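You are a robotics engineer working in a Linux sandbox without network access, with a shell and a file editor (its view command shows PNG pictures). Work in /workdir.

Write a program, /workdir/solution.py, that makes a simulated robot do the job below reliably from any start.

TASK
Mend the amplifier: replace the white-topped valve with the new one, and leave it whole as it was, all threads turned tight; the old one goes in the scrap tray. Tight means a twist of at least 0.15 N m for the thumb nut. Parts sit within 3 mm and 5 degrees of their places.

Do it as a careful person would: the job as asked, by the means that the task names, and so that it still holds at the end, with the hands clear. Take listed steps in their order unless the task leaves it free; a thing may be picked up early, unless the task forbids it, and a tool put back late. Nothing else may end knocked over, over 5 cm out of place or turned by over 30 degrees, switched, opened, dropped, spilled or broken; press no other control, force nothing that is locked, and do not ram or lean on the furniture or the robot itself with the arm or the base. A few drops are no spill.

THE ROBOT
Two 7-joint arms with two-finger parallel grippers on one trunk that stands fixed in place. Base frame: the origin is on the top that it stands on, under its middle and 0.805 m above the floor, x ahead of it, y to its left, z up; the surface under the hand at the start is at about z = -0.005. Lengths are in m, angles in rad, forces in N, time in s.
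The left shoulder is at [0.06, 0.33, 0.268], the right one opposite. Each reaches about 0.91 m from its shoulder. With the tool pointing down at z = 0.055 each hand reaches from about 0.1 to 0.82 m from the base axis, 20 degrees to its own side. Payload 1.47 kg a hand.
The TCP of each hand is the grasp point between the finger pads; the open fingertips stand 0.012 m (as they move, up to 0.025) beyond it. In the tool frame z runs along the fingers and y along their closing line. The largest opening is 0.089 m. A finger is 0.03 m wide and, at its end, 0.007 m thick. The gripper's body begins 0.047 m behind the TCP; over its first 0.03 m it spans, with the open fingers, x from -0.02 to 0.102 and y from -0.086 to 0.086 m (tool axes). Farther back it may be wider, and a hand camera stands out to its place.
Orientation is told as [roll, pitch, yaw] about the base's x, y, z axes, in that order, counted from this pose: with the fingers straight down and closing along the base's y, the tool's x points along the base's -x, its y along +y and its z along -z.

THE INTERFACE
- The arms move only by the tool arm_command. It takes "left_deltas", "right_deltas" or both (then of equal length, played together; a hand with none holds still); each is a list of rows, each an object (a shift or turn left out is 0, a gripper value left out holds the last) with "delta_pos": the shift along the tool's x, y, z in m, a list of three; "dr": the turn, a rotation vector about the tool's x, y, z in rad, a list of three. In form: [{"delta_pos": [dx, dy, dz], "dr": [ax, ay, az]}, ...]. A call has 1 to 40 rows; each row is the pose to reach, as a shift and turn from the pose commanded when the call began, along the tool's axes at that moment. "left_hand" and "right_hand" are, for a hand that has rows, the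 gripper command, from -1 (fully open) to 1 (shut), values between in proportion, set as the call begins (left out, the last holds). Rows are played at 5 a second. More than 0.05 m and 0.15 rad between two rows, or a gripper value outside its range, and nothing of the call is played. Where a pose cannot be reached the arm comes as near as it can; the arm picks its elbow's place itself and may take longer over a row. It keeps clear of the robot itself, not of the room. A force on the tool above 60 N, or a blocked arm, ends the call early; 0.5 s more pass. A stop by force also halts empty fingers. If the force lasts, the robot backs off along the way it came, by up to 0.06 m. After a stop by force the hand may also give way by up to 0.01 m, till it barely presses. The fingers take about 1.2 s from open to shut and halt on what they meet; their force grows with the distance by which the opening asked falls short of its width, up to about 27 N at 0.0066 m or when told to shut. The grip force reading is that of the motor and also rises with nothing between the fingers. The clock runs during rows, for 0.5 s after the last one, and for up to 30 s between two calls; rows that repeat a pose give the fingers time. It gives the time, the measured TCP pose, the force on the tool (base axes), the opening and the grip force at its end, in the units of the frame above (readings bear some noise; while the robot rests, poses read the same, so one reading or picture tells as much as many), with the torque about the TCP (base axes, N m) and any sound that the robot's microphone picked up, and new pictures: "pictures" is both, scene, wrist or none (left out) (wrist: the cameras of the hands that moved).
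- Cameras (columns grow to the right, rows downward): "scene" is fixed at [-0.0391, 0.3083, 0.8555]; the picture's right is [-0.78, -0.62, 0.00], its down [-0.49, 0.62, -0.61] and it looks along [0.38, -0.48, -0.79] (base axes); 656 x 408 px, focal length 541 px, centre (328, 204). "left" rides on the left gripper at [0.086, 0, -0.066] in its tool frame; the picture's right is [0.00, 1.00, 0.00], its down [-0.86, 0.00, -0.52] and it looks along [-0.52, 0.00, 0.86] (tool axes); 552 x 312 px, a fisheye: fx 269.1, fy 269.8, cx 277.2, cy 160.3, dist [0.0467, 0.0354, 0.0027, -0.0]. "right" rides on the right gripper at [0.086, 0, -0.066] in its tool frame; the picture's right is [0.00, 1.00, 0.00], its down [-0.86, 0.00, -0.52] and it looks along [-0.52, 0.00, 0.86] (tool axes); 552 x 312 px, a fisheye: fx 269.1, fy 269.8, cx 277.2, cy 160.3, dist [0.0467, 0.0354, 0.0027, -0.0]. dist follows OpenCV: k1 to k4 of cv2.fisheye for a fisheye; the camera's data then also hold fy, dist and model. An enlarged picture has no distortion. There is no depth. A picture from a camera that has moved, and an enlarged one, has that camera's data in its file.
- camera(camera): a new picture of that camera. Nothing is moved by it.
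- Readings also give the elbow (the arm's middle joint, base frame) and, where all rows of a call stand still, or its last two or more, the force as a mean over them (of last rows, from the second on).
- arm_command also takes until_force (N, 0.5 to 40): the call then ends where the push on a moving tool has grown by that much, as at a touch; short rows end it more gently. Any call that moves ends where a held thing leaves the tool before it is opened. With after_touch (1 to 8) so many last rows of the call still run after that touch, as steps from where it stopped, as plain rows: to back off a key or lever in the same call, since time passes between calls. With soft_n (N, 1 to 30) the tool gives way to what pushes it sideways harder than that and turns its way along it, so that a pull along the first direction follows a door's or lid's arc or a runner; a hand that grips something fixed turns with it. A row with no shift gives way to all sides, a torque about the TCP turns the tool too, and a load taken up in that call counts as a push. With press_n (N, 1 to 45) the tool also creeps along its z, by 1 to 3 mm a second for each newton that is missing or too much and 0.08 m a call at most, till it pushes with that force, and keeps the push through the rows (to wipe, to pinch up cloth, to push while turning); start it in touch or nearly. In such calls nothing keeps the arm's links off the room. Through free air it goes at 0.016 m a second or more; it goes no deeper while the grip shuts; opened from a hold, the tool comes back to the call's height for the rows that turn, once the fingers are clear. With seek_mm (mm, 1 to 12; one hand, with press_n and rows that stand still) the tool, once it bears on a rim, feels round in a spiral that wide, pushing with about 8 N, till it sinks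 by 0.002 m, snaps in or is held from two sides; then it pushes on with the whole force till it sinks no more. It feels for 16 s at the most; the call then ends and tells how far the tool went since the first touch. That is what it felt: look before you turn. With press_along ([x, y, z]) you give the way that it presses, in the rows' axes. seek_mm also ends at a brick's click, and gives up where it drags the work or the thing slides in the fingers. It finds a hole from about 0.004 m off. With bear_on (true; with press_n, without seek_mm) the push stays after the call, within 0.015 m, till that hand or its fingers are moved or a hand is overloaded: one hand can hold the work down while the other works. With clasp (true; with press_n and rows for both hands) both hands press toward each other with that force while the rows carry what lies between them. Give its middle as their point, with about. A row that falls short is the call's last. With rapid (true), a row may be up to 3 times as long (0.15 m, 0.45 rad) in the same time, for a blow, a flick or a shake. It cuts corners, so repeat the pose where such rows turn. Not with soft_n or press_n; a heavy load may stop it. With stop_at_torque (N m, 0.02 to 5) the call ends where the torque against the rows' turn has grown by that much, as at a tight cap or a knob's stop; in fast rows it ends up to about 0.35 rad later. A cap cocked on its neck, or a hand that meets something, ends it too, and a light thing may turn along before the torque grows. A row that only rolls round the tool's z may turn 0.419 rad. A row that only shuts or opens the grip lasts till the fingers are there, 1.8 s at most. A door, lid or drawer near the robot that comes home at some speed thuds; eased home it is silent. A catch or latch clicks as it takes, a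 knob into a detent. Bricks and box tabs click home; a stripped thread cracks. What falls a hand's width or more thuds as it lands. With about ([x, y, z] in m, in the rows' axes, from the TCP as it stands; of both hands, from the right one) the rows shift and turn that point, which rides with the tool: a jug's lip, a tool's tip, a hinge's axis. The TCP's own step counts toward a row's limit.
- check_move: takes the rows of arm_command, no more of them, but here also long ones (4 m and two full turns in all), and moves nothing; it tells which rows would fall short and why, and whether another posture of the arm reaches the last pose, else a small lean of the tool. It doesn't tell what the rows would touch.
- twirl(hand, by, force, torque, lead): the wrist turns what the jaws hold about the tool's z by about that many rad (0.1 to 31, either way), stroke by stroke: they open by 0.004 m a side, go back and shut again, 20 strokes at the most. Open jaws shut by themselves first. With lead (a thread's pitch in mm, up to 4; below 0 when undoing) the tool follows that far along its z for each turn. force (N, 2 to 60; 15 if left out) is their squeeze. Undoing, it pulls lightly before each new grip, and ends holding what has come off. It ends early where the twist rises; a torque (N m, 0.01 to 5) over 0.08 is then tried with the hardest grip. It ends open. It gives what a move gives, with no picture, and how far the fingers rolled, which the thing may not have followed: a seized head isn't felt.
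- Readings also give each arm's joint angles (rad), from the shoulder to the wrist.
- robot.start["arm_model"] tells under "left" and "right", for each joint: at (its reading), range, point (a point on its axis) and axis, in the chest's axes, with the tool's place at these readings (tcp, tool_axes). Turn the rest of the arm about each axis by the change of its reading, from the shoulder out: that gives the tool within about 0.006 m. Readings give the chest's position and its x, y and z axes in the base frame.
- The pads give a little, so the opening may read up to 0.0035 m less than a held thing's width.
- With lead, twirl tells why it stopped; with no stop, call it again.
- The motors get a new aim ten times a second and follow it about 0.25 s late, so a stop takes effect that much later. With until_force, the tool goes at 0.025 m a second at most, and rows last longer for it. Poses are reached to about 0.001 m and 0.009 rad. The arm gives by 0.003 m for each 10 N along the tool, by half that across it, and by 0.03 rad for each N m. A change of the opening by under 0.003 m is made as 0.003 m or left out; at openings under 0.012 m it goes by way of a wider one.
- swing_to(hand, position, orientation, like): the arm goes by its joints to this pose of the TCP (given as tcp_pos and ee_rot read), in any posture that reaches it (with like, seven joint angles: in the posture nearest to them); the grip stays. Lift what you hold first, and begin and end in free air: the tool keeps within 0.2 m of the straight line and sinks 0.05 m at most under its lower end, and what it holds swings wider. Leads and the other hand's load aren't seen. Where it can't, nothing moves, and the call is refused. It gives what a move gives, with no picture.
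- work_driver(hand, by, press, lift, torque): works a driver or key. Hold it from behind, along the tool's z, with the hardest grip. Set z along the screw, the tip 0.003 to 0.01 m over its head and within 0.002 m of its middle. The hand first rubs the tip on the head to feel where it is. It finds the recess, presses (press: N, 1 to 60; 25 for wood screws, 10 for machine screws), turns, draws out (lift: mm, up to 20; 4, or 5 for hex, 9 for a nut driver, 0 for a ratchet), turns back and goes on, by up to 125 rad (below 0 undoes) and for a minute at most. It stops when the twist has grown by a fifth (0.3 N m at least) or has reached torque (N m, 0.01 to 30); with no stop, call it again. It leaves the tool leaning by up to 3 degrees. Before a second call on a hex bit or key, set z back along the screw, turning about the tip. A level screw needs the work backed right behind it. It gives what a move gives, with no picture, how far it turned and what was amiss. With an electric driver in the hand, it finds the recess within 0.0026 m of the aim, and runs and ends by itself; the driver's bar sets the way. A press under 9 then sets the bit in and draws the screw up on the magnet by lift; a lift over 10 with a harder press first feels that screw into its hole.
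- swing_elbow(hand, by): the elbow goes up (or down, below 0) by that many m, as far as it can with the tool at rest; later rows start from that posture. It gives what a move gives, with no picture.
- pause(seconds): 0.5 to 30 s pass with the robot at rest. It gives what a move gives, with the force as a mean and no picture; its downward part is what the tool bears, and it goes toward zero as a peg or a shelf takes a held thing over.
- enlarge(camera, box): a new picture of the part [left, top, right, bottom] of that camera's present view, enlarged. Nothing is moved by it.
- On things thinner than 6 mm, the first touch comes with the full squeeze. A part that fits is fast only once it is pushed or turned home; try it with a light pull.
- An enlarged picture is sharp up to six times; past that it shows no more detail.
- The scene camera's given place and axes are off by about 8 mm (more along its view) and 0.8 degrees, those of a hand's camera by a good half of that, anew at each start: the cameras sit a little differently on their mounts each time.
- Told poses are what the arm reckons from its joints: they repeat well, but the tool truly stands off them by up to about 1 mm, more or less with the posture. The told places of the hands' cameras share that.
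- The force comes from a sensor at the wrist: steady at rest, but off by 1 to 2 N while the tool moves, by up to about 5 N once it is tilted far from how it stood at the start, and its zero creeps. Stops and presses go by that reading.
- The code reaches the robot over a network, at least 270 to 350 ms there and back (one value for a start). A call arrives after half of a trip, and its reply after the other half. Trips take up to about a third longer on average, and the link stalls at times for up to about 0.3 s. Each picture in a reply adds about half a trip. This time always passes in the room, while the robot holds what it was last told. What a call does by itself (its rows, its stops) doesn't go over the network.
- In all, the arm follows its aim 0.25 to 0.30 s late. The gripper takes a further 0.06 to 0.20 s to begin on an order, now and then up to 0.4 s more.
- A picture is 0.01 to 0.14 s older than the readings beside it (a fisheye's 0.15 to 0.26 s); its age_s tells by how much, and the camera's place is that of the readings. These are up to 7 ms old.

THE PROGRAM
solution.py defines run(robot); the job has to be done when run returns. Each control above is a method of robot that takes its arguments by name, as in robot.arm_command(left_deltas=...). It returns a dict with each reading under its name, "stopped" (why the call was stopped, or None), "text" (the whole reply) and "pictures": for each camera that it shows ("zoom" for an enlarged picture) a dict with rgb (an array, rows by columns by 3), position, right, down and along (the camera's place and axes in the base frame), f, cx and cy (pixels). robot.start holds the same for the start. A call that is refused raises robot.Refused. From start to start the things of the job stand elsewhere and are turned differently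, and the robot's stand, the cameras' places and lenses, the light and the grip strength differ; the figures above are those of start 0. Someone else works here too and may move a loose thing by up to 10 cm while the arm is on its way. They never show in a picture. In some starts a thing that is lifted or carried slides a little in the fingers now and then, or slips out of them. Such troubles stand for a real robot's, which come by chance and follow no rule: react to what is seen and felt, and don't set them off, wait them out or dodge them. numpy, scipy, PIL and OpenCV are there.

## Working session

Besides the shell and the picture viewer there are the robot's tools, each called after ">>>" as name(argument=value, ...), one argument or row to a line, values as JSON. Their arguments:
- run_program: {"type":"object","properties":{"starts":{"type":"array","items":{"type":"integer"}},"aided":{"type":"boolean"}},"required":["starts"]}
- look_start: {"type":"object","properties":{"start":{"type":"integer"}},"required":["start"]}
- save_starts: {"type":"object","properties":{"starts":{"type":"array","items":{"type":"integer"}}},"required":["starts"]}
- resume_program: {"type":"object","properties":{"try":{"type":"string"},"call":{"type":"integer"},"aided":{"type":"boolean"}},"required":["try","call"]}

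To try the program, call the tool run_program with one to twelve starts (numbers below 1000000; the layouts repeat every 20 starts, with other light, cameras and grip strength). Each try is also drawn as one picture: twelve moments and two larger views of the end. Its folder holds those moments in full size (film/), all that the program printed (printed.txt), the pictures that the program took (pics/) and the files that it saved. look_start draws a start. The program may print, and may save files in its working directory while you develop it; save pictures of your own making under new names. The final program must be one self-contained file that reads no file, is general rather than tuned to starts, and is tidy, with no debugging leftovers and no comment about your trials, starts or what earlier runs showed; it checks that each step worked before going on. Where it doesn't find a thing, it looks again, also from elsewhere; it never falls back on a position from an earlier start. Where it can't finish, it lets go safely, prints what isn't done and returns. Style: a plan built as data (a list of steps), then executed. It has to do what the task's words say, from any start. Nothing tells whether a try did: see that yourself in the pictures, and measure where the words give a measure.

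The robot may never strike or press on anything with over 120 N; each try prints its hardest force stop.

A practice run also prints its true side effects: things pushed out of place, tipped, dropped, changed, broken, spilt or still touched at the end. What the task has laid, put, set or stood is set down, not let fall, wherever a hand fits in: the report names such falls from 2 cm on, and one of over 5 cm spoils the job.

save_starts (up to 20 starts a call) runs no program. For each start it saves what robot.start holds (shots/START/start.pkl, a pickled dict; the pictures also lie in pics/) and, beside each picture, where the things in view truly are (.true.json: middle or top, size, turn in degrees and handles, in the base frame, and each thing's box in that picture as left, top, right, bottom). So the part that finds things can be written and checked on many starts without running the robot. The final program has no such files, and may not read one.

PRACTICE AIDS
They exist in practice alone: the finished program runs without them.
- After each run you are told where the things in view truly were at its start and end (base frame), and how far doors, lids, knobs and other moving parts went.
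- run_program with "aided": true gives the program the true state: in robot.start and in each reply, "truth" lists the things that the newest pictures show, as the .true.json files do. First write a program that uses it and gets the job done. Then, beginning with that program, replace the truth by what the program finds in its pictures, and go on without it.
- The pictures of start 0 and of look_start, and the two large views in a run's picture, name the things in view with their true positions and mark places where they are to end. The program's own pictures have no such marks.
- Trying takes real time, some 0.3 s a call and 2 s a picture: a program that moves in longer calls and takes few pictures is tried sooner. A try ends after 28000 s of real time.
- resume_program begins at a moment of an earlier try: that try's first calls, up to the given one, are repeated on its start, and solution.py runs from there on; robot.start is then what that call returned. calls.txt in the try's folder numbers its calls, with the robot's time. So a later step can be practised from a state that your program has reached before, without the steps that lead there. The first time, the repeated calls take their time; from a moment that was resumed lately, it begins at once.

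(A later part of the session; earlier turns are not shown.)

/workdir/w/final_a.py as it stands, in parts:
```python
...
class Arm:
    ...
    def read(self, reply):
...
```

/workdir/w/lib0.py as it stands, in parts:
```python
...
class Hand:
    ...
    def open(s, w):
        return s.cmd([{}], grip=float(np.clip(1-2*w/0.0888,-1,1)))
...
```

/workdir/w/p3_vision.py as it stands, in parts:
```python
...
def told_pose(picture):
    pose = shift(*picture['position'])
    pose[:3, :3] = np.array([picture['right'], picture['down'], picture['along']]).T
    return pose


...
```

>>> run_program(
  starts=[300,301,302,303,304,305,306,307,308,309,310,311],
)

```text
start 300: the program ran to its end; ended at 1315 s after 617 calls; force stops 0; side effects: none; picture: runs/037_start300/film.png
truly, at the start (base frame, m): valve cage middle [0.309, 0.062, 0.092], turned -90.0 degrees; new valve middle [0.182, 0.006, 0.014], turned -73.0 degrees; thumb nut middle [0.309, 0.144, 0.145], turned 70.0 degrees; thumb nut middle [0.308, -0.02, 0.144], turned -90.0 degrees; scrap tray top [0.266, -0.227, 0.008], turned 77.0 degrees; guitar slide middle [0.575, 0.181, 0.505], turned -91.0 degrees; amplifier leaflet middle [0.543, -0.048, 0.138], turned -94.0 degrees; amplifier middle [0.339, 0.062, 0.076], turned -90.0 degrees; bench tuner switch middle [0.518, 0.335, 0.039], turned to -0.0 degrees (shut 0.0, open 50.0); amplifier board middle [0.293, 0.052, 0.009], turned -90.0 degrees; scrap tray middle [0.266, -0.227, 0.016], turned 77.0 degrees
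truly, at the end (base frame, m): valve cage middle [0.309, 0.062, 0.092], turned -90.0 degrees; new valve middle [0.308, 0.062, 0.083], turned 179.0 degrees; thumb nut middle [0.309, 0.144, 0.144], turned 92.0 degrees; thumb nut middle [0.308, -0.02, 0.144], turned -133.0 degrees; white-topped valve middle [0.266, -0.23, 0.018], turned -23.0 degrees; scrap tray top [0.266, -0.227, 0.008], turned 77.0 degrees; amplifier middle [0.338, 0.062, 0.076], turned -90.0 degrees; bench tuner switch middle [0.518, 0.335, 0.039], turned to -0.0 degrees (shut 0.0, open 50.0); amplifier board middle [0.294, 0.052, 0.009], turned -90.0 degrees; felt polishing block middle [0.24, -0.378, 0.013], turned -90.0 degrees
truly, parts that move: bench tuner switch turns from 0 (shut) to 50 (open) degrees: -0 at the start, -0 to -0 on the way, -0 at the end; battery tester test button slides from 0 (shut) to 4 (open) mm: -0 at the start, -0 to -0 on the way, -0 at the end; height gauge switch turns from 0 (shut) to 50 (open) degrees: -0 at the start, -0 to -0 on the way, -0 at the end; height gauge slider slides from 0 (shut) to 58 (open) mm: 0 at the start, 0 to 0 on the way, 0 at the end
The amplifier is mended and the old valve is in the scrap tray.

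start 301: the program ran to its end; ended at 1418 s after 661 calls; force stops 0; side effects: none; picture: runs/037_start301/film.png
truly, at the start (base frame, m): valve cage middle [0.335, 0.024, 0.093], turned -96.0 degrees; preamp valve middle [0.34, 0.068, 0.077], turned -96.0 degrees; mains valve middle [0.33, -0.02, 0.081], turned -96.0 degrees; new valve middle [0.298, -0.14, 0.015], turned 52.0 degrees; thumb nut middle [0.344, 0.105, 0.145], turned -96.0 degrees; thumb nut middle [0.326, -0.058, 0.145], turned -96.0 degrees; white-topped valve middle [0.335, 0.024, 0.084], turned -96.0 degrees; scrap tray top [0.316, -0.281, 0.008], turned -96.0 degrees; fret file middle [0.585, -0.023, 0.483], turned -109.0 degrees; guitar slide middle [0.619, 0.171, 0.505], turned -94.0 degrees; guitar slide middle [0.624, 0.234, 0.505], turned -94.0 degrees; punch stand middle [0.617, -0.376, 0.501], turned 83.0 degrees; rosewood fingerboard blank middle [0.66, -0.083, 0.481], turned -96.0 degrees; guitar slide middle [0.69, 0.286, 0.505], turned -93.0 degrees; amplifier middle [0.365, 0.02, 0.077], turned -96.0 degrees; amplifier leaflet middle [0.55, -0.135, 0.139], turned -103.0 degrees
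truly, at the end (base frame, m): valve cage middle [0.335, 0.024, 0.093], turned -97.0 degrees; preamp valve middle [0.34, 0.068, 0.077], turned -97.0 degrees; mains valve middle [0.33, -0.02, 0.081], turned -97.0 degrees; new valve middle [0.335, 0.024, 0.083], turned 173.0 degrees; thumb nut middle [0.344, 0.106, 0.145], turned -177.0 degrees; thumb nut middle [0.326, -0.057, 0.145], turned -149.0 degrees; white-topped valve middle [0.314, -0.283, 0.019], turned -16.0 degrees; scrap tray top [0.316, -0.281, 0.008], turned -96.0 degrees; amplifier middle [0.365, 0.021, 0.077], turned -97.0 degrees; fret file middle [0.585, -0.023, 0.483], turned -109.0 degrees; felt polishing block middle [0.221, -0.406, 0.013], turned -96.0 degrees; punch stand middle [0.617, -0.376, 0.501], turned 83.0 degrees; bench tuner switch middle [0.572, 0.274, 0.04], turned to -0.0 degrees (shut 0.0, open 50.0); amplifier board middle [0.319, 0.016, 0.01], turned -96.0 degrees; open wax tin middle [0.38, -0.424, 0.005], turned -96.0 degrees
truly, parts that move: bench tuner switch turns from 0 (shut) to 50 (open) degrees: -0 at the start, -0 to -0 on the way, -0 at the end; battery tester test button slides from 0 (shut) to 4 (open) mm: -0 at the start, -0 to -0 on the way, -0 at the end; height gauge switch turns from 0 (shut) to 50 (open) degrees: -0 at the start, -0 to -0 on the way, -0 at the end; height gauge slider slides from 0 (shut) to 58 (open) mm: 0 at the start, 0 to 0 on the way, 0 at the end
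The amplifier is mended and the old valve is in the scrap tray.

start 302: the program ran to its end; ended at 1351 s after 640 calls; force stops 0; side effects: none; picture: runs/037_start302/film.png
truly, at the start (base frame, m): valve cage middle [0.299, 0.121, 0.092], turned -92.0 degrees; new valve middle [0.318, -0.04, 0.014], turned 82.0 degrees; thumb nut middle [0.302, 0.203, 0.144], turned -92.0 degrees; thumb nut middle [0.297, 0.04, 0.145], turned 117.0 degrees; scrap tray top [0.234, -0.164, 0.008], turned -94.0 degrees; guitar slide middle [0.569, 0.235, 0.505], turned -92.0 degrees; guitar slide middle [0.629, 0.291, 0.505], turned -91.0 degrees; guitar slide middle [0.631, 0.353, 0.505], turned -93.0 degrees; amplifier leaflet middle [0.528, 0.008, 0.138], turned -96.0 degrees; amplifier middle [0.329, 0.121, 0.076], turned -92.0 degrees; amplifier board middle [0.284, 0.112, 0.009], turned -92.0 degrees; bench tuner switch middle [0.514, 0.391, 0.039], turned to -0.0 degrees (shut 0.0, open 50.0)
truly, at the end (base frame, m): valve cage middle [0.3, 0.122, 0.092], turned -91.0 degrees; new valve middle [0.299, 0.122, 0.083], turned -153.0 degrees; thumb nut middle [0.302, 0.204, 0.144], turned 158.0 degrees; thumb nut middle [0.297, 0.04, 0.144], turned 133.0 degrees; white-topped valve middle [0.234, -0.16, 0.018], turned 166.0 degrees; scrap tray top [0.234, -0.164, 0.008], turned -94.0 degrees; amplifier middle [0.33, 0.121, 0.076], turned -91.0 degrees; amplifier board middle [0.284, 0.112, 0.009], turned -92.0 degrees; bench tuner switch middle [0.514, 0.391, 0.039], turned to -0.0 degrees (shut 0.0, open 50.0); amplifier leaflet middle [0.528, 0.008, 0.138], turned -96.0 degrees
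truly, parts that move: bench tuner switch turns from 0 (shut) to 50 (open) degrees: -0 at the start, -0 to -0 on the way, -0 at the end; battery tester test button slides from 0 (shut) to 4 (open) mm: -0 at the start, -0 to -0 on the way, -0 at the end; height gauge switch turns from 0 (shut) to 50 (open) degrees: -0 at the start, -0 to -0 on the way, -0 at the end; height gauge slider slides from 0 (shut) to 58 (open) mm: 0 at the start, 0 to 0 on the way, 0 at the end
Setback while trying to set the left nut on: what was held slipped out
The amplifier is mended and the old valve is in the scrap tray.

start 303: the program ran to its end; ended at 1383 s after 556 calls; force stops 0; side effects: none; picture: runs/037_start303/film.png
truly, at the start (base frame, m): valve cage middle [0.357, 0.126, 0.09], turned -93.0 degrees; preamp valve middle [0.359, 0.17, 0.074], turned -93.0 degrees; mains valve middle [0.355, 0.082, 0.078], turned -93.0 degrees; new valve middle [0.215, -0.069, 0.012], turned -8.0 degrees; thumb nut middle [0.362, 0.208, 0.143], turned 1.0 degrees; thumb nut middle [0.353, 0.044, 0.144], turned 177.0 degrees; white-topped valve middle [0.357, 0.126, 0.081], turned -93.0 degrees; scrap tray top [0.356, -0.18, 0.006], turned -93.0 degrees; amplifier middle [0.387, 0.124, 0.074], turned -93.0 degrees; amplifier leaflet middle [0.597, -0.001, 0.136], turned -100.0 degrees; scrap tray middle [0.356, -0.18, 0.014], turned -93.0 degrees; amplifier board middle [0.342, 0.116, 0.007], turned -93.0 degrees; bench tuner switch middle [0.579, 0.389, 0.037], turned to -0.0 degrees (shut 0.0, open 50.0); open wax tin middle [0.428, -0.319, 0.003], turned -93.0 degrees; felt polishing block middle [0.268, -0.31, 0.011], turned -93.0 degrees
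truly, at the end (base frame, m): keeper bar middle [0.357, 0.126, 0.117], turned -93.0 degrees; valve cage middle [0.392, 0.761, 0.029], turned -7.0 degrees; preamp valve middle [0.359, 0.17, 0.074], turned -93.0 degrees; mains valve middle [0.355, 0.082, 0.078], turned -93.0 degrees; new valve middle [0.357, 0.126, 0.081], turned -154.0 degrees; thumb nut middle [0.461, 0.38, 0.008], turned 163.0 degrees; thumb nut middle [0.459, 0.341, 0.008], turned 108.0 degrees; white-topped valve middle [0.356, -0.177, 0.016], turned 167.0 degrees; scrap tray top [0.356, -0.18, 0.006], turned -93.0 degrees; amplifier middle [0.387, 0.124, 0.074], turned -93.0 degrees; amplifier board middle [0.342, 0.117, 0.007], turned -93.0 degrees; bench tuner switch middle [0.579, 0.389, 0.037], turned to -0.0 degrees (shut 0.0, open 50.0)
truly, parts that move: bench tuner switch turns from 0 (shut) to 50 (open) degrees: -0 at the start, -0 to -0 on the way, -0 at the end; battery tester test button slides from 0 (shut) to 4 (open) mm: -0 at the start, -0 to -0 on the way, -0 at the end; height gauge switch turns from 0 (shut) to 50 (open) degrees: -0 at the start, -0 to -0 on the way, -0 at the end; height gauge slider slides from 0 (shut) to 58 (open) mm: 0 at the start, 0 to 0 on the way, 0 at the end
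Setback while trying to put the cage on: what was held slipped out
Setback while trying to put the cage on: the cage is not to be seen
Setback while trying to put the cage on: the cage is not to be seen
Setback while trying to put the cage on: the cage is not to be seen
Setback while trying to put the cage on: the cage is not to be seen
Not done: put the cage on; set the right nut on; tighten the right nut; set the left nut on; tighten the left nut; see that the old valve is still in the tray; take the hands clear

start 304: the program ran to its end; ended at 1337 s after 536 calls; force stops 0; side effects: none; picture: runs/037_start304/film.png
truly, at the start (base frame, m): valve cage middle [0.329, 0.145, 0.091], turned -96.0 degrees; new valve middle [0.211, 0.003, 0.013], turned 55.0 degrees; thumb nut middle [0.337, 0.227, 0.144], turned -72.0 degrees; thumb nut middle [0.32, 0.064, 0.143], turned 22.0 degrees; scrap tray top [0.311, -0.159, 0.006], turned -96.0 degrees; fret file middle [0.567, 0.052, 0.481], turned -89.0 degrees; guitar slide middle [0.606, 0.237, 0.503], turned -97.0 degrees; guitar slide middle [0.612, 0.294, 0.503], turned -94.0 degrees; guitar slide middle [0.616, 0.357, 0.503], turned -93.0 degrees; amplifier middle [0.358, 0.142, 0.075], turned -96.0 degrees; amplifier leaflet middle [0.58, -0.001, 0.137], turned -95.0 degrees; guitar slide middle [0.678, 0.349, 0.503], turned -98.0 degrees; amplifier board middle [0.313, 0.137, 0.008], turned -96.0 degrees; bench tuner switch middle [0.564, 0.397, 0.038], turned to -0.0 degrees (shut 0.0, open 50.0); scrap tray middle [0.311, -0.159, 0.015], turned -96.0 degrees; open wax tin middle [0.376, -0.302, 0.003], turned -96.0 degrees
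truly, at the end (base frame, m): keeper bar middle [0.329, 0.145, 0.117], turned -96.0 degrees; valve cage middle [0.372, 0.68, 0.02], turned -1.0 degrees; preamp valve middle [0.334, 0.189, 0.075], turned -96.0 degrees; mains valve middle [0.324, 0.102, 0.079], turned -96.0 degrees; new valve middle [0.328, 0.146, 0.082], turned 175.0 degrees; thumb nut middle [0.445, 0.394, 0.009], turned 75.0 degrees; thumb nut middle [0.441, 0.355, 0.009], turned 105.0 degrees; white-topped valve middle [0.31, -0.156, 0.017], turned 163.0 degrees; scrap tray top [0.311, -0.159, 0.006], turned -96.0 degrees; fret file middle [0.567, 0.052, 0.481], turned -89.0 degrees; guitar slide middle [0.606, 0.237, 0.503], turned -97.0 degrees; guitar slide middle [0.612, 0.294, 0.503], turned -94.0 degrees; amplifier middle [0.359, 0.142, 0.075], turned -96.0 degrees; guitar slide middle [0.616, 0.357, 0.503], turned -93.0 degrees; amplifier board middle [0.313, 0.137, 0.008], turned -96.0 degrees; guitar slide middle [0.678, 0.349, 0.503], turned -98.0 degrees
truly, parts that move: bench tuner switch turns from 0 (shut) to 50 (open) degrees: -0 at the start, -0 to -0 on the way, -0 at the end; battery tester test button slides from 0 (shut) to 4 (open) mm: -0 at the start, -0 to -0 on the way, -0 at the end; cloths drawer slides from 0 (shut) to 336 (open) mm: 0 at the start, 0 to 0 on the way, 0 at the end; height gauge switch turns from 0 (shut) to 50 (open) degrees: -0 at the start, -0 to -0 on the way, -0 at the end; height gauge slider slides from 0 (shut) to 58 (open) mm: 0 at the start, 0 to 0 on the way, 0 at the end
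Setback while trying to put the cage on: the cage is not where it was
Setback while trying to put the cage on: the cage is not to be seen
Setback while trying to put the cage on: the cage is not to be seen
Setback while trying to put the cage on: the cage is not to be seen
Setback while trying to put the cage on: the cage is not to be seen
Not done: put the cage on; set the right nut on; tighten the right nut; set the left nut on; tighten the left nut; see that the old valve is still in the tray; take the hands clear

start 305: the program ran to its end; ended at 1324 s after 614 calls; force stops 0; side effects: none; picture: runs/037_start305/film.png
truly, at the start (base frame, m): 
truly, at the end (base frame, m): 
truly, parts that move: bench tuner switch turns from 0 (shut) to 50 (open) degrees: -0 at the start, -0 to -0 on the way, -0 at the end; battery tester test button slides from 0 (shut) to 4 (open) mm: -0 at the start, -0 to -0 on the way, -0 at the end; height gauge switch turns from 0 (shut) to 50 (open) degrees: -0 at the start, -0 to -0 on the way, -0 at the end; height gauge slider slides from 0 (shut) to 58 (open) mm: 0 at the start, 0 to 0 on the way, 0 at the end
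The amplifier is mended and the old valve is in the scrap tray.

start 306: the program ran to its end; ended at 1385 s after 649 calls; force stops 0; side effects: none; picture: runs/037_start306/film.png
truly, at the start (base frame, m): valve cage middle [0.315, 0.054, 0.092], turned -87.0 degrees; new valve middle [0.264, -0.206, 0.014], turned 72.0 degrees; thumb nut middle [0.31, 0.136, 0.146], turned -147.0 degrees; thumb nut middle [0.319, -0.028, 0.145], turned -109.0 degrees; scrap tray top [0.368, -0.199, 0.008], turned -47.0 degrees; fret file middle [0.569, 0.011, 0.482], turned -90.0 degrees; guitar slide middle [0.574, 0.189, 0.505], turned -87.0 degrees; guitar slide middle [0.571, 0.247, 0.505], turned -85.0 degrees; guitar slide middle [0.634, 0.192, 0.505], turned -88.0 degrees; rosewood fingerboard blank middle [0.658, 0.01, 0.481], turned -82.0 degrees; guitar slide middle [0.565, 0.309, 0.505], turned -84.0 degrees; guitar slide middle [0.629, 0.25, 0.505], turned -87.0 degrees; guitar slide middle [0.626, 0.311, 0.505], turned -88.0 degrees; guitar slide middle [0.564, 0.367, 0.505], turned -88.0 degrees; scrap tray middle [0.368, -0.199, 0.016], turned -47.0 degrees; amplifier middle [0.345, 0.056, 0.076], turned -87.0 degrees
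truly, at the end (base frame, m): valve cage middle [0.316, 0.054, 0.092], turned 93.0 degrees; new valve middle [0.315, 0.054, 0.083], turned -148.0 degrees; thumb nut middle [0.311, 0.136, 0.144], turned 85.0 degrees; thumb nut middle [0.32, -0.028, 0.144], turned -48.0 degrees; white-topped valve middle [0.371, -0.202, 0.018], turned -26.0 degrees; scrap tray top [0.369, -0.199, 0.008], turned -47.0 degrees; guitar slide middle [0.571, 0.247, 0.505], turned -85.0 degrees; guitar slide middle [0.565, 0.309, 0.505], turned -84.0 degrees; guitar slide middle [0.574, 0.189, 0.505], turned -87.0 degrees; guitar slide middle [0.564, 0.367, 0.505], turned -88.0 degrees; fret file middle [0.569, 0.011, 0.482], turned -90.0 degrees; guitar slide middle [0.629, 0.25, 0.505], turned -87.0 degrees; guitar slide middle [0.626, 0.311, 0.505], turned -88.0 degrees; guitar slide middle [0.634, 0.192, 0.505], turned -88.0 degrees; amplifier middle [0.345, 0.056, 0.076], turned -87.0 degrees; bench tuner switch middle [0.507, 0.34, 0.039], turned to -0.0 degrees (shut 0.0, open 50.0)
truly, parts that move: bench tuner switch turns from 0 (shut) to 50 (open) degrees: -0 at the start, -0 to -0 on the way, -0 at the end; battery tester test button slides from 0 (shut) to 4 (open) mm: -0 at the start, -0 to -0 on the way, -0 at the end; cloths drawer slides from 0 (shut) to 336 (open) mm: 0 at the start, 0 to 0 on the way, 0 at the end; height gauge switch turns from 0 (shut) to 50 (open) degrees: -0 at the start, -0 to -0 on the way, -0 at the end; height gauge slider slides from 0 (shut) to 58 (open) mm: 0 at the start, 0 to 0 on the way, 0 at the end; coil meter range dial turns from 0 (shut) to 140 (open) degrees: 104.5 at the start, 104.5 to 104.5 on the way, 104.5 at the end
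Setback while trying to take the cage off: what was held slipped out
Setback while trying to take the cage off: what was held slipped out
The amplifier is mended and the old valve is in the scrap tray.

start 307: the program ran to its end; ended at 1279 s after 606 calls; force stops 0; side effects: none; picture: runs/037_start307/film.png
truly, at the start (base frame, m): valve cage middle [0.323, 0.1, 0.093], turned -85.0 degrees; new valve middle [0.379, -0.086, 0.015], turned 50.0 degrees; thumb nut middle [0.316, 0.182, 0.146], turned 163.0 degrees; thumb nut middle [0.33, 0.018, 0.147], turned -146.0 degrees; scrap tray top [0.214, -0.071, 0.009], turned 164.0 degrees; guitar slide middle [0.637, 0.249, 0.506], turned -86.0 degrees; amplifier middle [0.353, 0.103, 0.077], turned -85.0 degrees; bench tuner switch middle [0.505, 0.392, 0.04], turned to -0.0 degrees (shut 0.0, open 50.0); amplifier board middle [0.309, 0.089, 0.01], turned -85.0 degrees; amplifier leaflet middle [0.585, 0.009, 0.139], turned -92.0 degrees; scrap tray middle [0.214, -0.071, 0.017], turned 164.0 degrees; battery tester test button middle [0.515, 0.54, 0.037], slid to -0.0 (shut 0.0, open 0.004)
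truly, at the end (base frame, m): valve cage middle [0.324, 0.099, 0.093], turned -85.0 degrees; new valve middle [0.323, 0.1, 0.084], turned -176.0 degrees; thumb nut middle [0.316, 0.182, 0.145], turned 116.0 degrees; thumb nut middle [0.33, 0.019, 0.145], turned 98.0 degrees; white-topped valve middle [0.213, -0.071, 0.019], turned -36.0 degrees; scrap tray top [0.215, -0.071, 0.009], turned 164.0 degrees; amplifier middle [0.353, 0.103, 0.077], turned -85.0 degrees; amplifier board middle [0.309, 0.089, 0.01], turned -85.0 degrees; bench tuner switch middle [0.505, 0.392, 0.04], turned to -0.0 degrees (shut 0.0, open 50.0); felt polishing block middle [0.296, -0.344, 0.014], turned -85.0 degrees
truly, parts that move: bench tuner switch turns from 0 (shut) to 50 (open) degrees: -0 at the start, -0 to -0 on the way, -0 at the end; battery tester test button slides from 0 (shut) to 4 (open) mm: -0 at the start, -0 to -0 on the way, -0 at the end; cloths drawer slides from 0 (shut) to 336 (open) mm: 26.6 at the start, 26.6 to 26.6 on the way, 26.6 at the end; height gauge switch turns from 0 (shut) to 50 (open) degrees: -0 at the start, -0 to -0 on the way, -0 at the end; strings drawer slides from 0 (shut) to 336 (open) mm: 0 at the start, 0 to 0 on the way, 0 at the end; height gauge slider slides from 0 (shut) to 58 (open) mm: 0 at the start, 0 to 0 on the way, 0 at the end
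The amplifier is mended and the old valve is in the scrap tray.

start 308: the program ran to its end; ended at 1409 s after 657 calls; force stops 0; side effects: none; picture: runs/037_start308/film.png
truly, at the start (base frame, m): valve cage middle [0.318, 0.103, 0.09], turned -83.0 degrees; new valve middle [0.222, -0.003, 0.012], turned 47.0 degrees; thumb nut middle [0.308, 0.185, 0.143], turned -8.0 degrees; thumb nut middle [0.327, 0.022, 0.142], turned -83.0 degrees; white-topped valve middle [0.318, 0.103, 0.081], turned -83.0 degrees; scrap tray top [0.368, -0.198, 0.005], turned -83.0 degrees; fret file middle [0.571, 0.109, 0.48], turned -78.0 degrees; fret rubber middle [0.604, -0.131, 0.487], turned -77.0 degrees; guitar slide middle [0.628, 0.261, 0.502], turned -84.0 degrees; amplifier middle [0.347, 0.107, 0.074], turned -83.0 degrees; amplifier leaflet middle [0.595, 0.04, 0.136], turned -80.0 degrees; punch stand middle [0.693, -0.21, 0.498], turned 101.0 degrees; bench tuner switch middle [0.491, 0.401, 0.037], turned to -0.0 degrees (shut 0.0, open 50.0); amplifier board middle [0.304, 0.092, 0.007], turned -83.0 degrees; scrap tray middle [0.368, -0.198, 0.014], turned -83.0 degrees; felt polishing block middle [0.304, -0.341, 0.01], turned -83.0 degrees
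truly, at the end (base frame, m): valve cage middle [0.318, 0.103, 0.09], turned -83.0 degrees; preamp valve middle [0.313, 0.147, 0.074], turned -83.0 degrees; new valve middle [0.318, 0.103, 0.08], turned -144.0 degrees; thumb nut middle [0.308, 0.185, 0.142], turned 12.0 degrees; thumb nut middle [0.328, 0.022, 0.142], turned -123.0 degrees; white-topped valve middle [0.37, -0.193, 0.016], turned 157.0 degrees; scrap tray top [0.369, -0.198, 0.005], turned -83.0 degrees; guitar slide middle [0.568, 0.255, 0.502], turned -84.0 degrees; guitar slide middle [0.561, 0.312, 0.502], turned -81.0 degrees; fret file middle [0.571, 0.109, 0.48], turned -78.0 degrees; guitar slide middle [0.551, 0.374, 0.502], turned -80.0 degrees; guitar slide middle [0.546, 0.432, 0.502], turned -85.0 degrees; amplifier middle [0.348, 0.107, 0.074], turned -83.0 degrees; guitar slide middle [0.619, 0.319, 0.502], turned -83.0 degrees; guitar slide middle [0.628, 0.261, 0.502], turned -84.0 degrees; guitar slide middle [0.613, 0.38, 0.502], turned -85.0 degrees
truly, parts that move: bench tuner switch turns from 0 (shut) to 50 (open) degrees: -0 at the start, -0 to -0 on the way, -0 at the end; battery tester test button slides from 0 (shut) to 4 (open) mm: -0 at the start, -0 to -0 on the way, -0 at the end; height gauge switch turns from 0 (shut) to 50 (open) degrees: -0 at the start, -0 to -0 on the way, -0 at the end; height gauge slider slides from 0 (shut) to 58 (open) mm: 0 at the start, 0 to 0 on the way, 0 at the end
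Setback while trying to take the cage off: what was held slipped out
The amplifier is mended and the old valve is in the scrap tray.

start 309: the program ran to its end; ended at 1320 s after 610 calls; force stops 0; side effects: none; picture: runs/037_start309/film.png
truly, at the start (base frame, m): valve cage middle [0.323, 0.083, 0.096], turned -88.0 degrees; new valve middle [0.25, -0.111, 0.018], turned -13.0 degrees; thumb nut middle [0.32, 0.165, 0.149], turned 77.0 degrees; thumb nut middle [0.327, 0.001, 0.148], turned -88.0 degrees; scrap tray top [0.315, -0.211, 0.012], turned 95.0 degrees; fret file middle [0.584, 0.026, 0.486], turned -89.0 degrees; fret rubber middle [0.596, -0.187, 0.494], turned -90.0 degrees; rosewood fingerboard blank middle [0.656, 0.067, 0.485], turned -81.0 degrees; guitar slide middle [0.576, 0.336, 0.509], turned -85.0 degrees; amplifier leaflet middle [0.566, 0.001, 0.142], turned -94.0 degrees; scrap tray middle [0.315, -0.211, 0.02], turned 95.0 degrees; amplifier middle [0.353, 0.085, 0.08], turned -88.0 degrees; guitar slide middle [0.576, 0.394, 0.509], turned -89.0 degrees; amplifier board middle [0.309, 0.073, 0.013], turned -88.0 degrees; guitar slide middle [0.572, 0.455, 0.509], turned -89.0 degrees; open wax tin middle [0.437, -0.352, 0.009], turned 92.0 degrees
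truly, at the end (base frame, m): valve cage middle [0.324, 0.083, 0.096], turned -88.0 degrees; new valve middle [0.323, 0.083, 0.087], turned -149.0 degrees; thumb nut middle [0.32, 0.165, 0.148], turned -5.0 degrees; thumb nut middle [0.327, 0.002, 0.148], turned -134.0 degrees; white-topped valve middle [0.314, -0.212, 0.022], turned -25.0 degrees; scrap tray top [0.315, -0.211, 0.012], turned 95.0 degrees; guitar slide middle [0.581, 0.273, 0.509], turned -85.0 degrees; guitar slide middle [0.584, 0.216, 0.509], turned -88.0 degrees; guitar slide middle [0.576, 0.336, 0.509], turned -85.0 degrees; guitar slide middle [0.576, 0.394, 0.509], turned -89.0 degrees; amplifier middle [0.353, 0.085, 0.08], turned -88.0 degrees; fret file middle [0.584, 0.026, 0.486], turned -89.0 degrees; guitar slide middle [0.64, 0.276, 0.509], turned -87.0 degrees; guitar slide middle [0.644, 0.218, 0.509], turned -89.0 degrees; guitar slide middle [0.638, 0.337, 0.509], turned -89.0 degrees; guitar slide middle [0.634, 0.397, 0.509], turned -85.0 degrees
truly, parts that move: bench tuner switch turns from 0 (shut) to 50 (open) degrees: -0 at the start, -0 to -0 on the way, -0 at the end; battery tester test button slides from 0 (shut) to 4 (open) mm: -0 at the start, -0 to -0 on the way, -0 at the end; cloths drawer slides from 0 (shut) to 336 (open) mm: 0 at the start, 0 to 0 on the way, 0 at the end; height gauge switch turns from 0 (shut) to 50 (open) degrees: -0 at the start, -0 to -0 on the way, -0 at the end; strings drawer slides from 0 (shut) to 336 (open) mm: 0 at the start, 0 to 0 on the way, 0 at the end; height gauge slider slides from 0 (shut) to 58 (open) mm: 0 at the start, 0 to 0 on the way, 0 at the end
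The amplifier is mended and the old valve is in the scrap tray.

start 310: the program ran to its end; ended at 1402 s after 622 calls; force stops 0; side effects: none; picture: runs/037_start310/film.png
truly, at the start (base frame, m): valve cage middle [0.341, 0.165, 0.092], turned -89.0 degrees; preamp valve middle [0.34, 0.209, 0.075], turned -89.0 degrees; mains valve middle [0.341, 0.121, 0.08], turned -89.0 degrees; new valve middle [0.253, 0.064, 0.014], turned 84.0 degrees; thumb nut middle [0.339, 0.247, 0.144], turned -89.0 degrees; thumb nut middle [0.342, 0.083, 0.144], turned -89.0 degrees; white-topped valve middle [0.341, 0.165, 0.082], turned -89.0 degrees; scrap tray top [0.303, -0.125, 0.007], turned -111.0 degrees; guitar slide middle [0.605, 0.29, 0.504], turned -90.0 degrees; guitar slide middle [0.662, 0.349, 0.504], turned -89.0 degrees; amplifier middle [0.371, 0.165, 0.076], turned -89.0 degrees; bench tuner switch middle [0.543, 0.443, 0.039], turned to -0.0 degrees (shut 0.0, open 50.0); amplifier board middle [0.326, 0.154, 0.009], turned -89.0 degrees; amplifier leaflet middle [0.607, 0.038, 0.138], turned -89.0 degrees; scrap tray middle [0.303, -0.125, 0.016], turned -111.0 degrees; battery tester test button middle [0.564, 0.59, 0.036], slid to -0.0 (shut 0.0, open 0.004)
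truly, at the end (base frame, m): valve cage middle [0.341, 0.164, 0.092], turned -89.0 degrees; preamp valve middle [0.341, 0.209, 0.075], turned -89.0 degrees; mains valve middle [0.342, 0.121, 0.08], turned -89.0 degrees; new valve middle [0.342, 0.165, 0.082], turned -150.0 degrees; thumb nut middle [0.34, 0.247, 0.144], turned 64.0 degrees; thumb nut middle [0.343, 0.083, 0.144], turned 78.0 degrees; white-topped valve middle [0.303, -0.122, 0.017], turned 149.0 degrees; scrap tray top [0.303, -0.125, 0.007], turned -111.0 degrees; amplifier middle [0.372, 0.165, 0.076], turned -89.0 degrees; amplifier board middle [0.327, 0.154, 0.009], turned -89.0 degrees; bench tuner switch middle [0.543, 0.443, 0.039], turned to -0.0 degrees (shut 0.0, open 50.0)
truly, parts that move: bench tuner switch turns from 0 (shut) to 50 (open) degrees: -0 at the start, -0 to -0 on the way, -0 at the end; battery tester test button slides from 0 (shut) to 4 (open) mm: -0 at the start, -0 to -0 on the way, -0 at the end; cloths drawer slides from 0 (shut) to 336 (open) mm: 30.5 at the start, 30.5 to 30.5 on the way, 30.5 at the end; height gauge switch turns from 0 (shut) to 50 (open) degrees: -0 at the start, -0 to -0 on the way, -0 at the end; height gauge slider slides from 0 (shut) to 58 (open) mm: 0 at the start, 0 to 0 on the way, 0 at the end
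The amplifier is mended and the old valve is in the scrap tray.

start 311: the program ran to its end; ended at 1445 s after 706 calls; force stops 0; side effects: none; picture: runs/037_start311/film.png
truly, at the start (base frame, m): valve cage middle [0.298, 0.076, 0.09], turned -86.0 degrees; new valve middle [0.181, -0.097, 0.012], turned 10.0 degrees; thumb nut middle [0.292, 0.158, 0.143], turned -52.0 degrees; thumb nut middle [0.305, -0.006, 0.144], turned 60.0 degrees; scrap tray top [0.294, -0.208, 0.006], turned 165.0 degrees; guitar slide middle [0.55, 0.275, 0.503], turned -83.0 degrees; fret file middle [0.557, 0.025, 0.48], turned -92.0 degrees; guitar slide middle [0.542, 0.337, 0.503], turned -83.0 degrees; guitar slide middle [0.614, 0.222, 0.503], turned -87.0 degrees; guitar slide middle [0.54, 0.396, 0.503], turned -87.0 degrees; guitar slide middle [0.598, 0.4, 0.503], turned -83.0 degrees; guitar slide middle [0.534, 0.456, 0.503], turned -87.0 degrees; amplifier middle [0.328, 0.078, 0.074], turned -86.0 degrees; bench tuner switch middle [0.484, 0.366, 0.037], turned to -0.0 degrees (shut 0.0, open 50.0); guitar slide middle [0.593, 0.462, 0.503], turned -86.0 degrees; amplifier leaflet middle [0.564, -0.04, 0.136], turned -91.0 degrees
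truly, at the end (base frame, m): valve cage middle [0.3, 0.076, 0.09], turned -86.0 degrees; new valve middle [0.299, 0.076, 0.081], turned 93.0 degrees; thumb nut middle [0.293, 0.158, 0.142], turned 76.0 degrees; thumb nut middle [0.306, -0.006, 0.142], turned -141.0 degrees; white-topped valve middle [0.298, -0.206, 0.016], turned 145.0 degrees; scrap tray top [0.294, -0.208, 0.006], turned 165.0 degrees; guitar slide middle [0.55, 0.275, 0.503], turned -83.0 degrees; guitar slide middle [0.554, 0.217, 0.503], turned -86.0 degrees; guitar slide middle [0.542, 0.337, 0.503], turned -83.0 degrees; guitar slide middle [0.54, 0.396, 0.503], turned -87.0 degrees; fret file middle [0.557, 0.025, 0.48], turned -92.0 degrees; guitar slide middle [0.534, 0.456, 0.503], turned -87.0 degrees; guitar slide middle [0.598, 0.4, 0.503], turned -83.0 degrees; amplifier middle [0.329, 0.078, 0.074], turned -85.0 degrees; bench tuner switch middle [0.484, 0.366, 0.037], turned to -0.0 degrees (shut 0.0, open 50.0); guitar slide middle [0.593, 0.462, 0.503], turned -86.0 degrees
truly, parts that move: bench tuner switch turns from 0 (shut) to 50 (open) degrees: -0 at the start, -0 to -0 on the way, -0 at the end; battery tester test button slides from 0 (shut) to 4 (open) mm: -0 at the start, -0 to -0 on the way, -0 at the end; cloths drawer slides from 0 (shut) to 336 (open) mm: 31.4 at the start, 31.4 to 31.4 on the way, 31.4 at the end; height gauge switch turns from 0 (shut) to 50 (open) degrees: -0 at the start, -0 to -0 on the way, -0 at the end; height gauge slider slides from 0 (shut) to 58 (open) mm: 0 at the start, 0 to 0 on the way, 0 at the end; coil meter range dial turns from 0 (shut) to 140 (open) degrees: 135.3 at the start, 135.3 to 135.3 on the way, 135.3 at the end
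Setback while trying to take the cage off: what was held slipped out
Setback while trying to take the cage off: what was held slipped out
Setback while trying to lay the new valve ready: the new valve is not where it was
Setback while trying to put the cage on: what was held slipped out
The amplifier is mended and the old valve is in the scrap tray.
```

View /workdir/runs/037_start304/film.png

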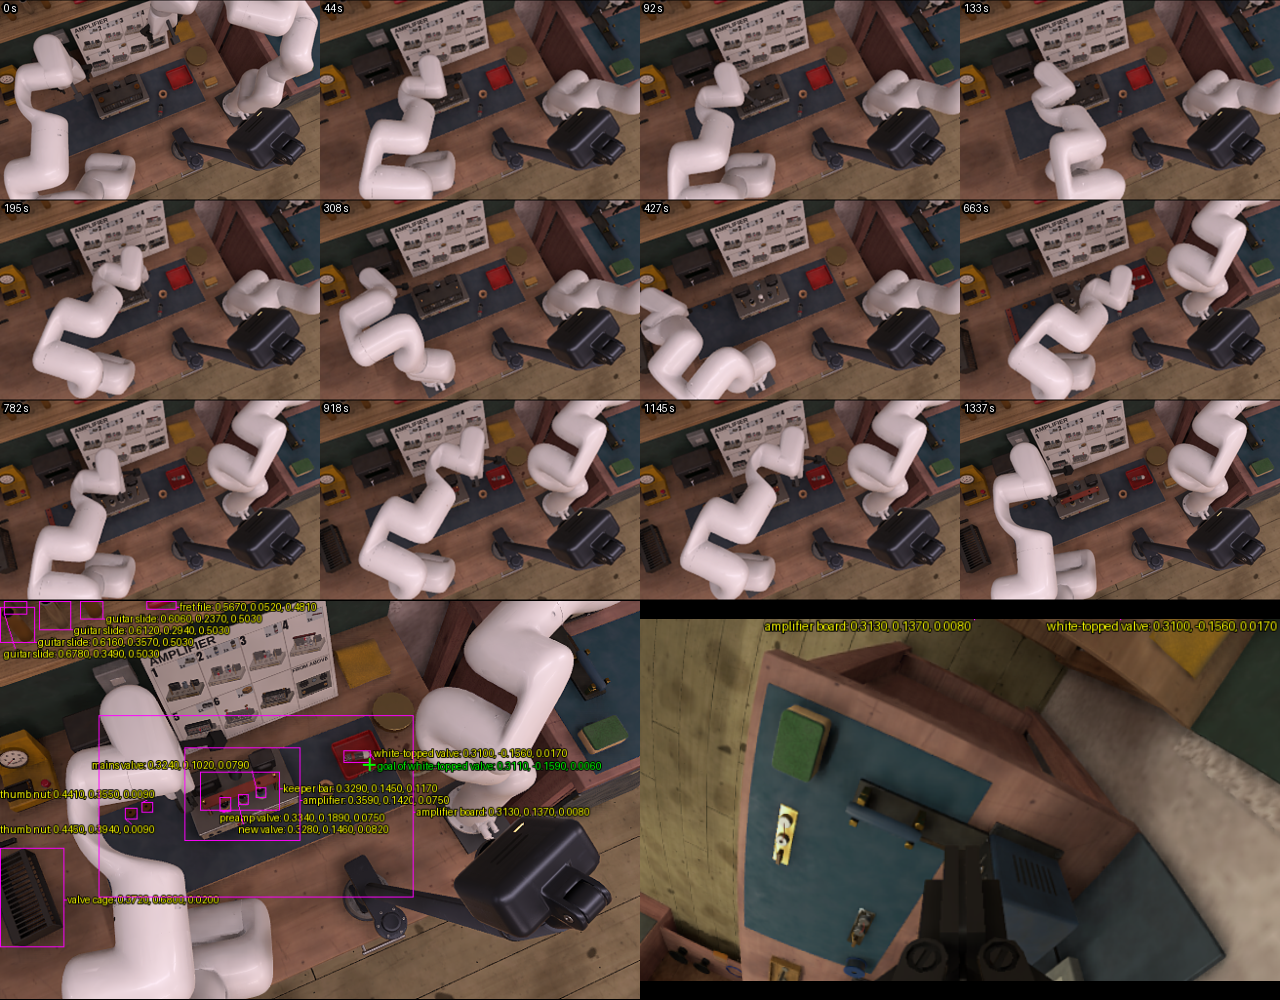

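```bash
cd /workdir/runs/037_start304 && ls; ls film pics | head -30; ls pics | wc -l; sed -n 1,8p calls.txt | cut -c1-220; grep -n -i "stop" calls.txt | cut -c1-200 | tail -20
```

```text
calls.txt
film
film.png
pics
printed.txt
solution.py
film:
00_0s.png
01_44s.png
02_92s.png
03_133s.png
04_195s.png
05_308s.png
06_427s.png
07_663s.png
08_782s.png
09_918s.png
10_1145s.png
11_1337s.png

pics:
000_left.json
000_left.png
000_right.json
000_right.png
000_scene.json
000_scene.png
006_zoom.json
006_zoom.png
009_zoom.json
009_zoom.png
010_zoom.json
010_zoom.png
012_zoom.json
012_zoom.png
015_zoom.json
324
1 2.0 s arm_command
2 3.2 s pause
3 7.3 s arm_command
4 10.0 s arm_command
5 10.2 s enlarge
6 14.7 s arm_command
7 15.0 s enlarge
8 15.5 s enlarge
```

```bash
cd /workdir/runs/037_start304 && python3 - <<'E'
import json,glob,numpy as np,cv2
t={int(l.split()[0]):l.split()[1] for l in open('calls.txt') if l[0].isdigit()}
sel=[]
for f in sorted(glob.glob('pics/*_zoom.json')):
    j=json.load(open(f)); p=np.array(j['position']); a=np.array(j['along']); h=p+a*(0.08-p[2])/a[2]
    if h[1]>0.58: sel.append(f); 
print(len(sel)); print(open(sel[0]).read()[:600])
ims=[]
for f in sel[:12]:
    j=json.load(open(f)); im=cv2.imread(f[:-4]+'png'); im=cv2.resize(im,(420,int(420*im.shape[0]/im.shape[1]))); c=np.zeros((230,420,3),np.uint8); c[:min(230,im.shape[0])]=im[:230]
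    cv2.putText(c,f[5:8],(5,20),0,0.7,(0,255,255),2); ims.append(c)
while len(ims)%3: ims.append(ims[0]*0)
cv2.imwrite('/workdir/w/a.png',np.vstack([np.hstack(ims[i:i+3]) for i in range(0,len(ims),3)]))
E
```

```text
34
{"position": [0.465, 0.706, 0.1754], "right": [-0.1048, -0.9945, -0.0002], "down": [-0.8515, 0.0897, 0.5167], "along": [-0.5138, 0.0543, -0.8562], "f": 255.8, "cx": 278.9, "cy": 305.4, "age_s": 0.226}
```

View /workdir/w/a.png

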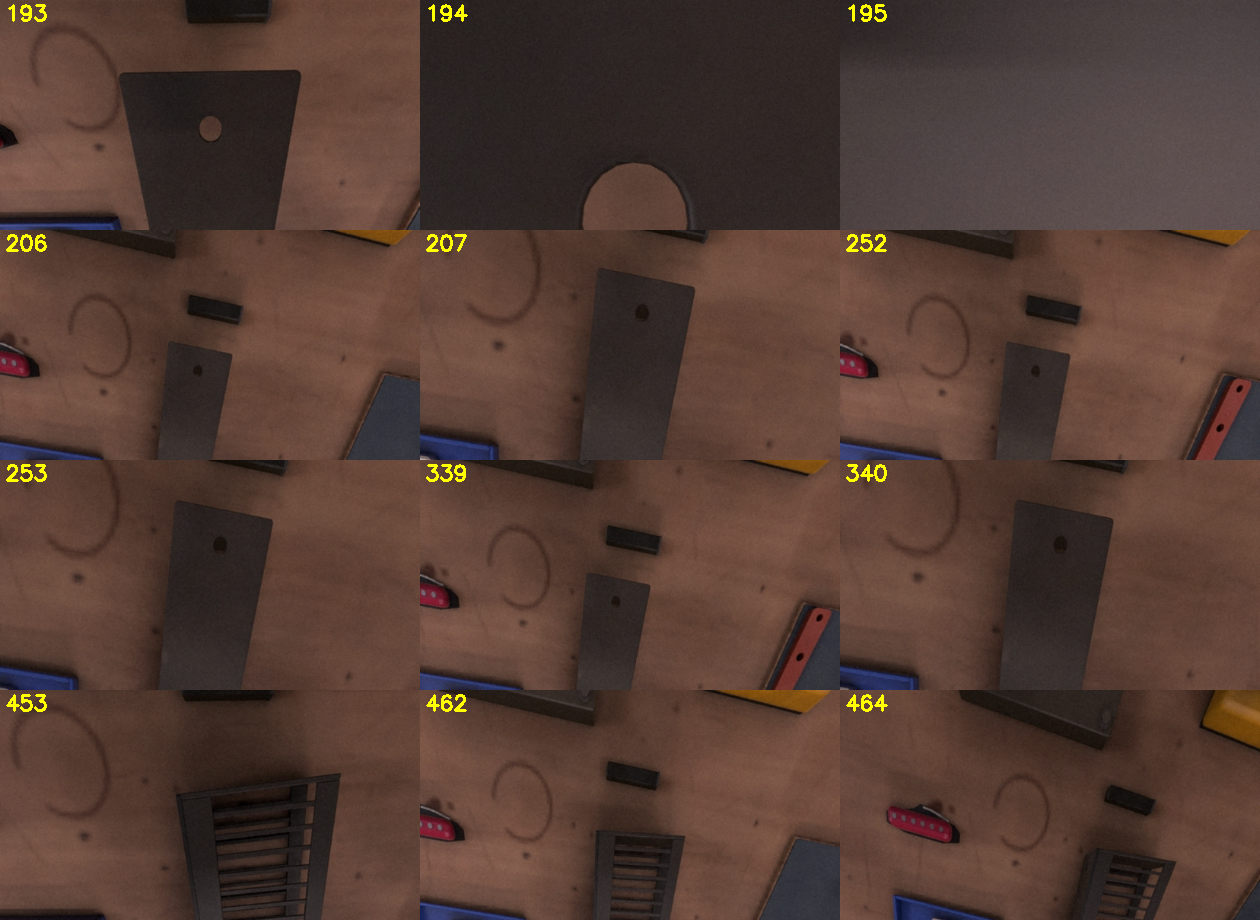

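```bash
cd /workdir/runs/037_start304 && awk '$1>=338 && $1<=455 {printf "%s:%s:%s ", $1,$2,substr($4,1,3)}' calls.txt; python3 - <<'E'
import cv2,numpy as np
ims=[cv2.imread(f'film/{n}.png') for n in ('06_427s','07_663s','08_782s','09_918s')]
print(ims[0].shape)
cv2.imwrite('/workdir/w/a.png',np.vstack([np.hstack(ims[:2]),np.hstack(ims[2:])]))
E
```

```text
338:744.5:pau 339:744.8:enl 340:746.5:arm 341:747.8:arm 342:749.0:arm 343:750.3:arm 344:751.5:arm 345:754.2:arm 346:756.7:arm 347:758.2:arm 348:760.8:arm 349:761.2:enl 350:762.7:arm 351:764.0:arm 352:765.2:arm 353:766.5:arm 354:768.4:arm 355:771.7:arm 356:773.0:pau 357:777.5:arm 358:779.0:swi 359:781.9:arm 360:782.2:enl 361:782.6:enl 362:783.1:che 363:788.0:arm 364:791.6:arm 365:792.9:pau 366:793.3:enl 367:795.6:arm 368:797.1:arm 369:799.6:arm 370:801.4:arm 371:802.6:arm 372:804.5:arm 373:806.4:arm 374:810.3:arm 375:813.2:arm 376:813.5:enl 377:815.8:enl 378:816.3:enl 379:817.8:arm 380:819.7:arm 381:821.0:arm 382:822.3:arm 383:823.5:arm 384:824.8:arm 385:827.6:arm 386:831.5:arm 387:833.0:arm 388:834.5:arm 389:837.0:arm 390:837.3:enl 391:837.9:enl 392:839.7:arm 393:840.0:enl 394:842.1:arm 395:842.6:enl 396:843.1:enl 397:843.6:che 398:848.3:arm 399:850.0:arm 400:851.3:pau 401:851.6:enl 402:855.2:pau 403:856.2:arm 404:860.1:arm 405:861.4:pau 406:866.0:arm 407:866.4:enl 408:871.8:arm 409:872.1:enl 410:878.7:arm 411:879.0:enl 412:885.6:arm 413:885.9:enl 414:892.7:arm 415:893.0:enl 416:899.8:arm 417:900.1:enl 418:910.4:arm 419:910.7:enl 420:916.0:enl 421:918.5:enl 422:925.9:arm 423:926.2:enl 424:928.8:enl 425:931.1:enl 426:939.6:arm 427:940.0:enl 428:947.0:arm 429:947.3:enl 430:948.8:enl 431:951.4:enl 432:961.3:arm 433:961.8:enl 434:968.5:arm 435:968.8:enl 436:974.8:pau 437:975.9:arm 438:977.4:pau 439:981.3:arm 440:981.7:enl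 441:987.0:arm 442:987.3:enl 443:993.9:arm 444:994.2:enl 445:1001.2:arm 446:1001.5:enl 447:1008.4:arm 448:1008.8:enl 449:1015.4:arm 450:1015.8:enl 451:1026.2:arm 452:1026.5:enl 453:1031.4:enl 454:1033.9:enl 455:1041.1:arm (400, 640, 3)
```

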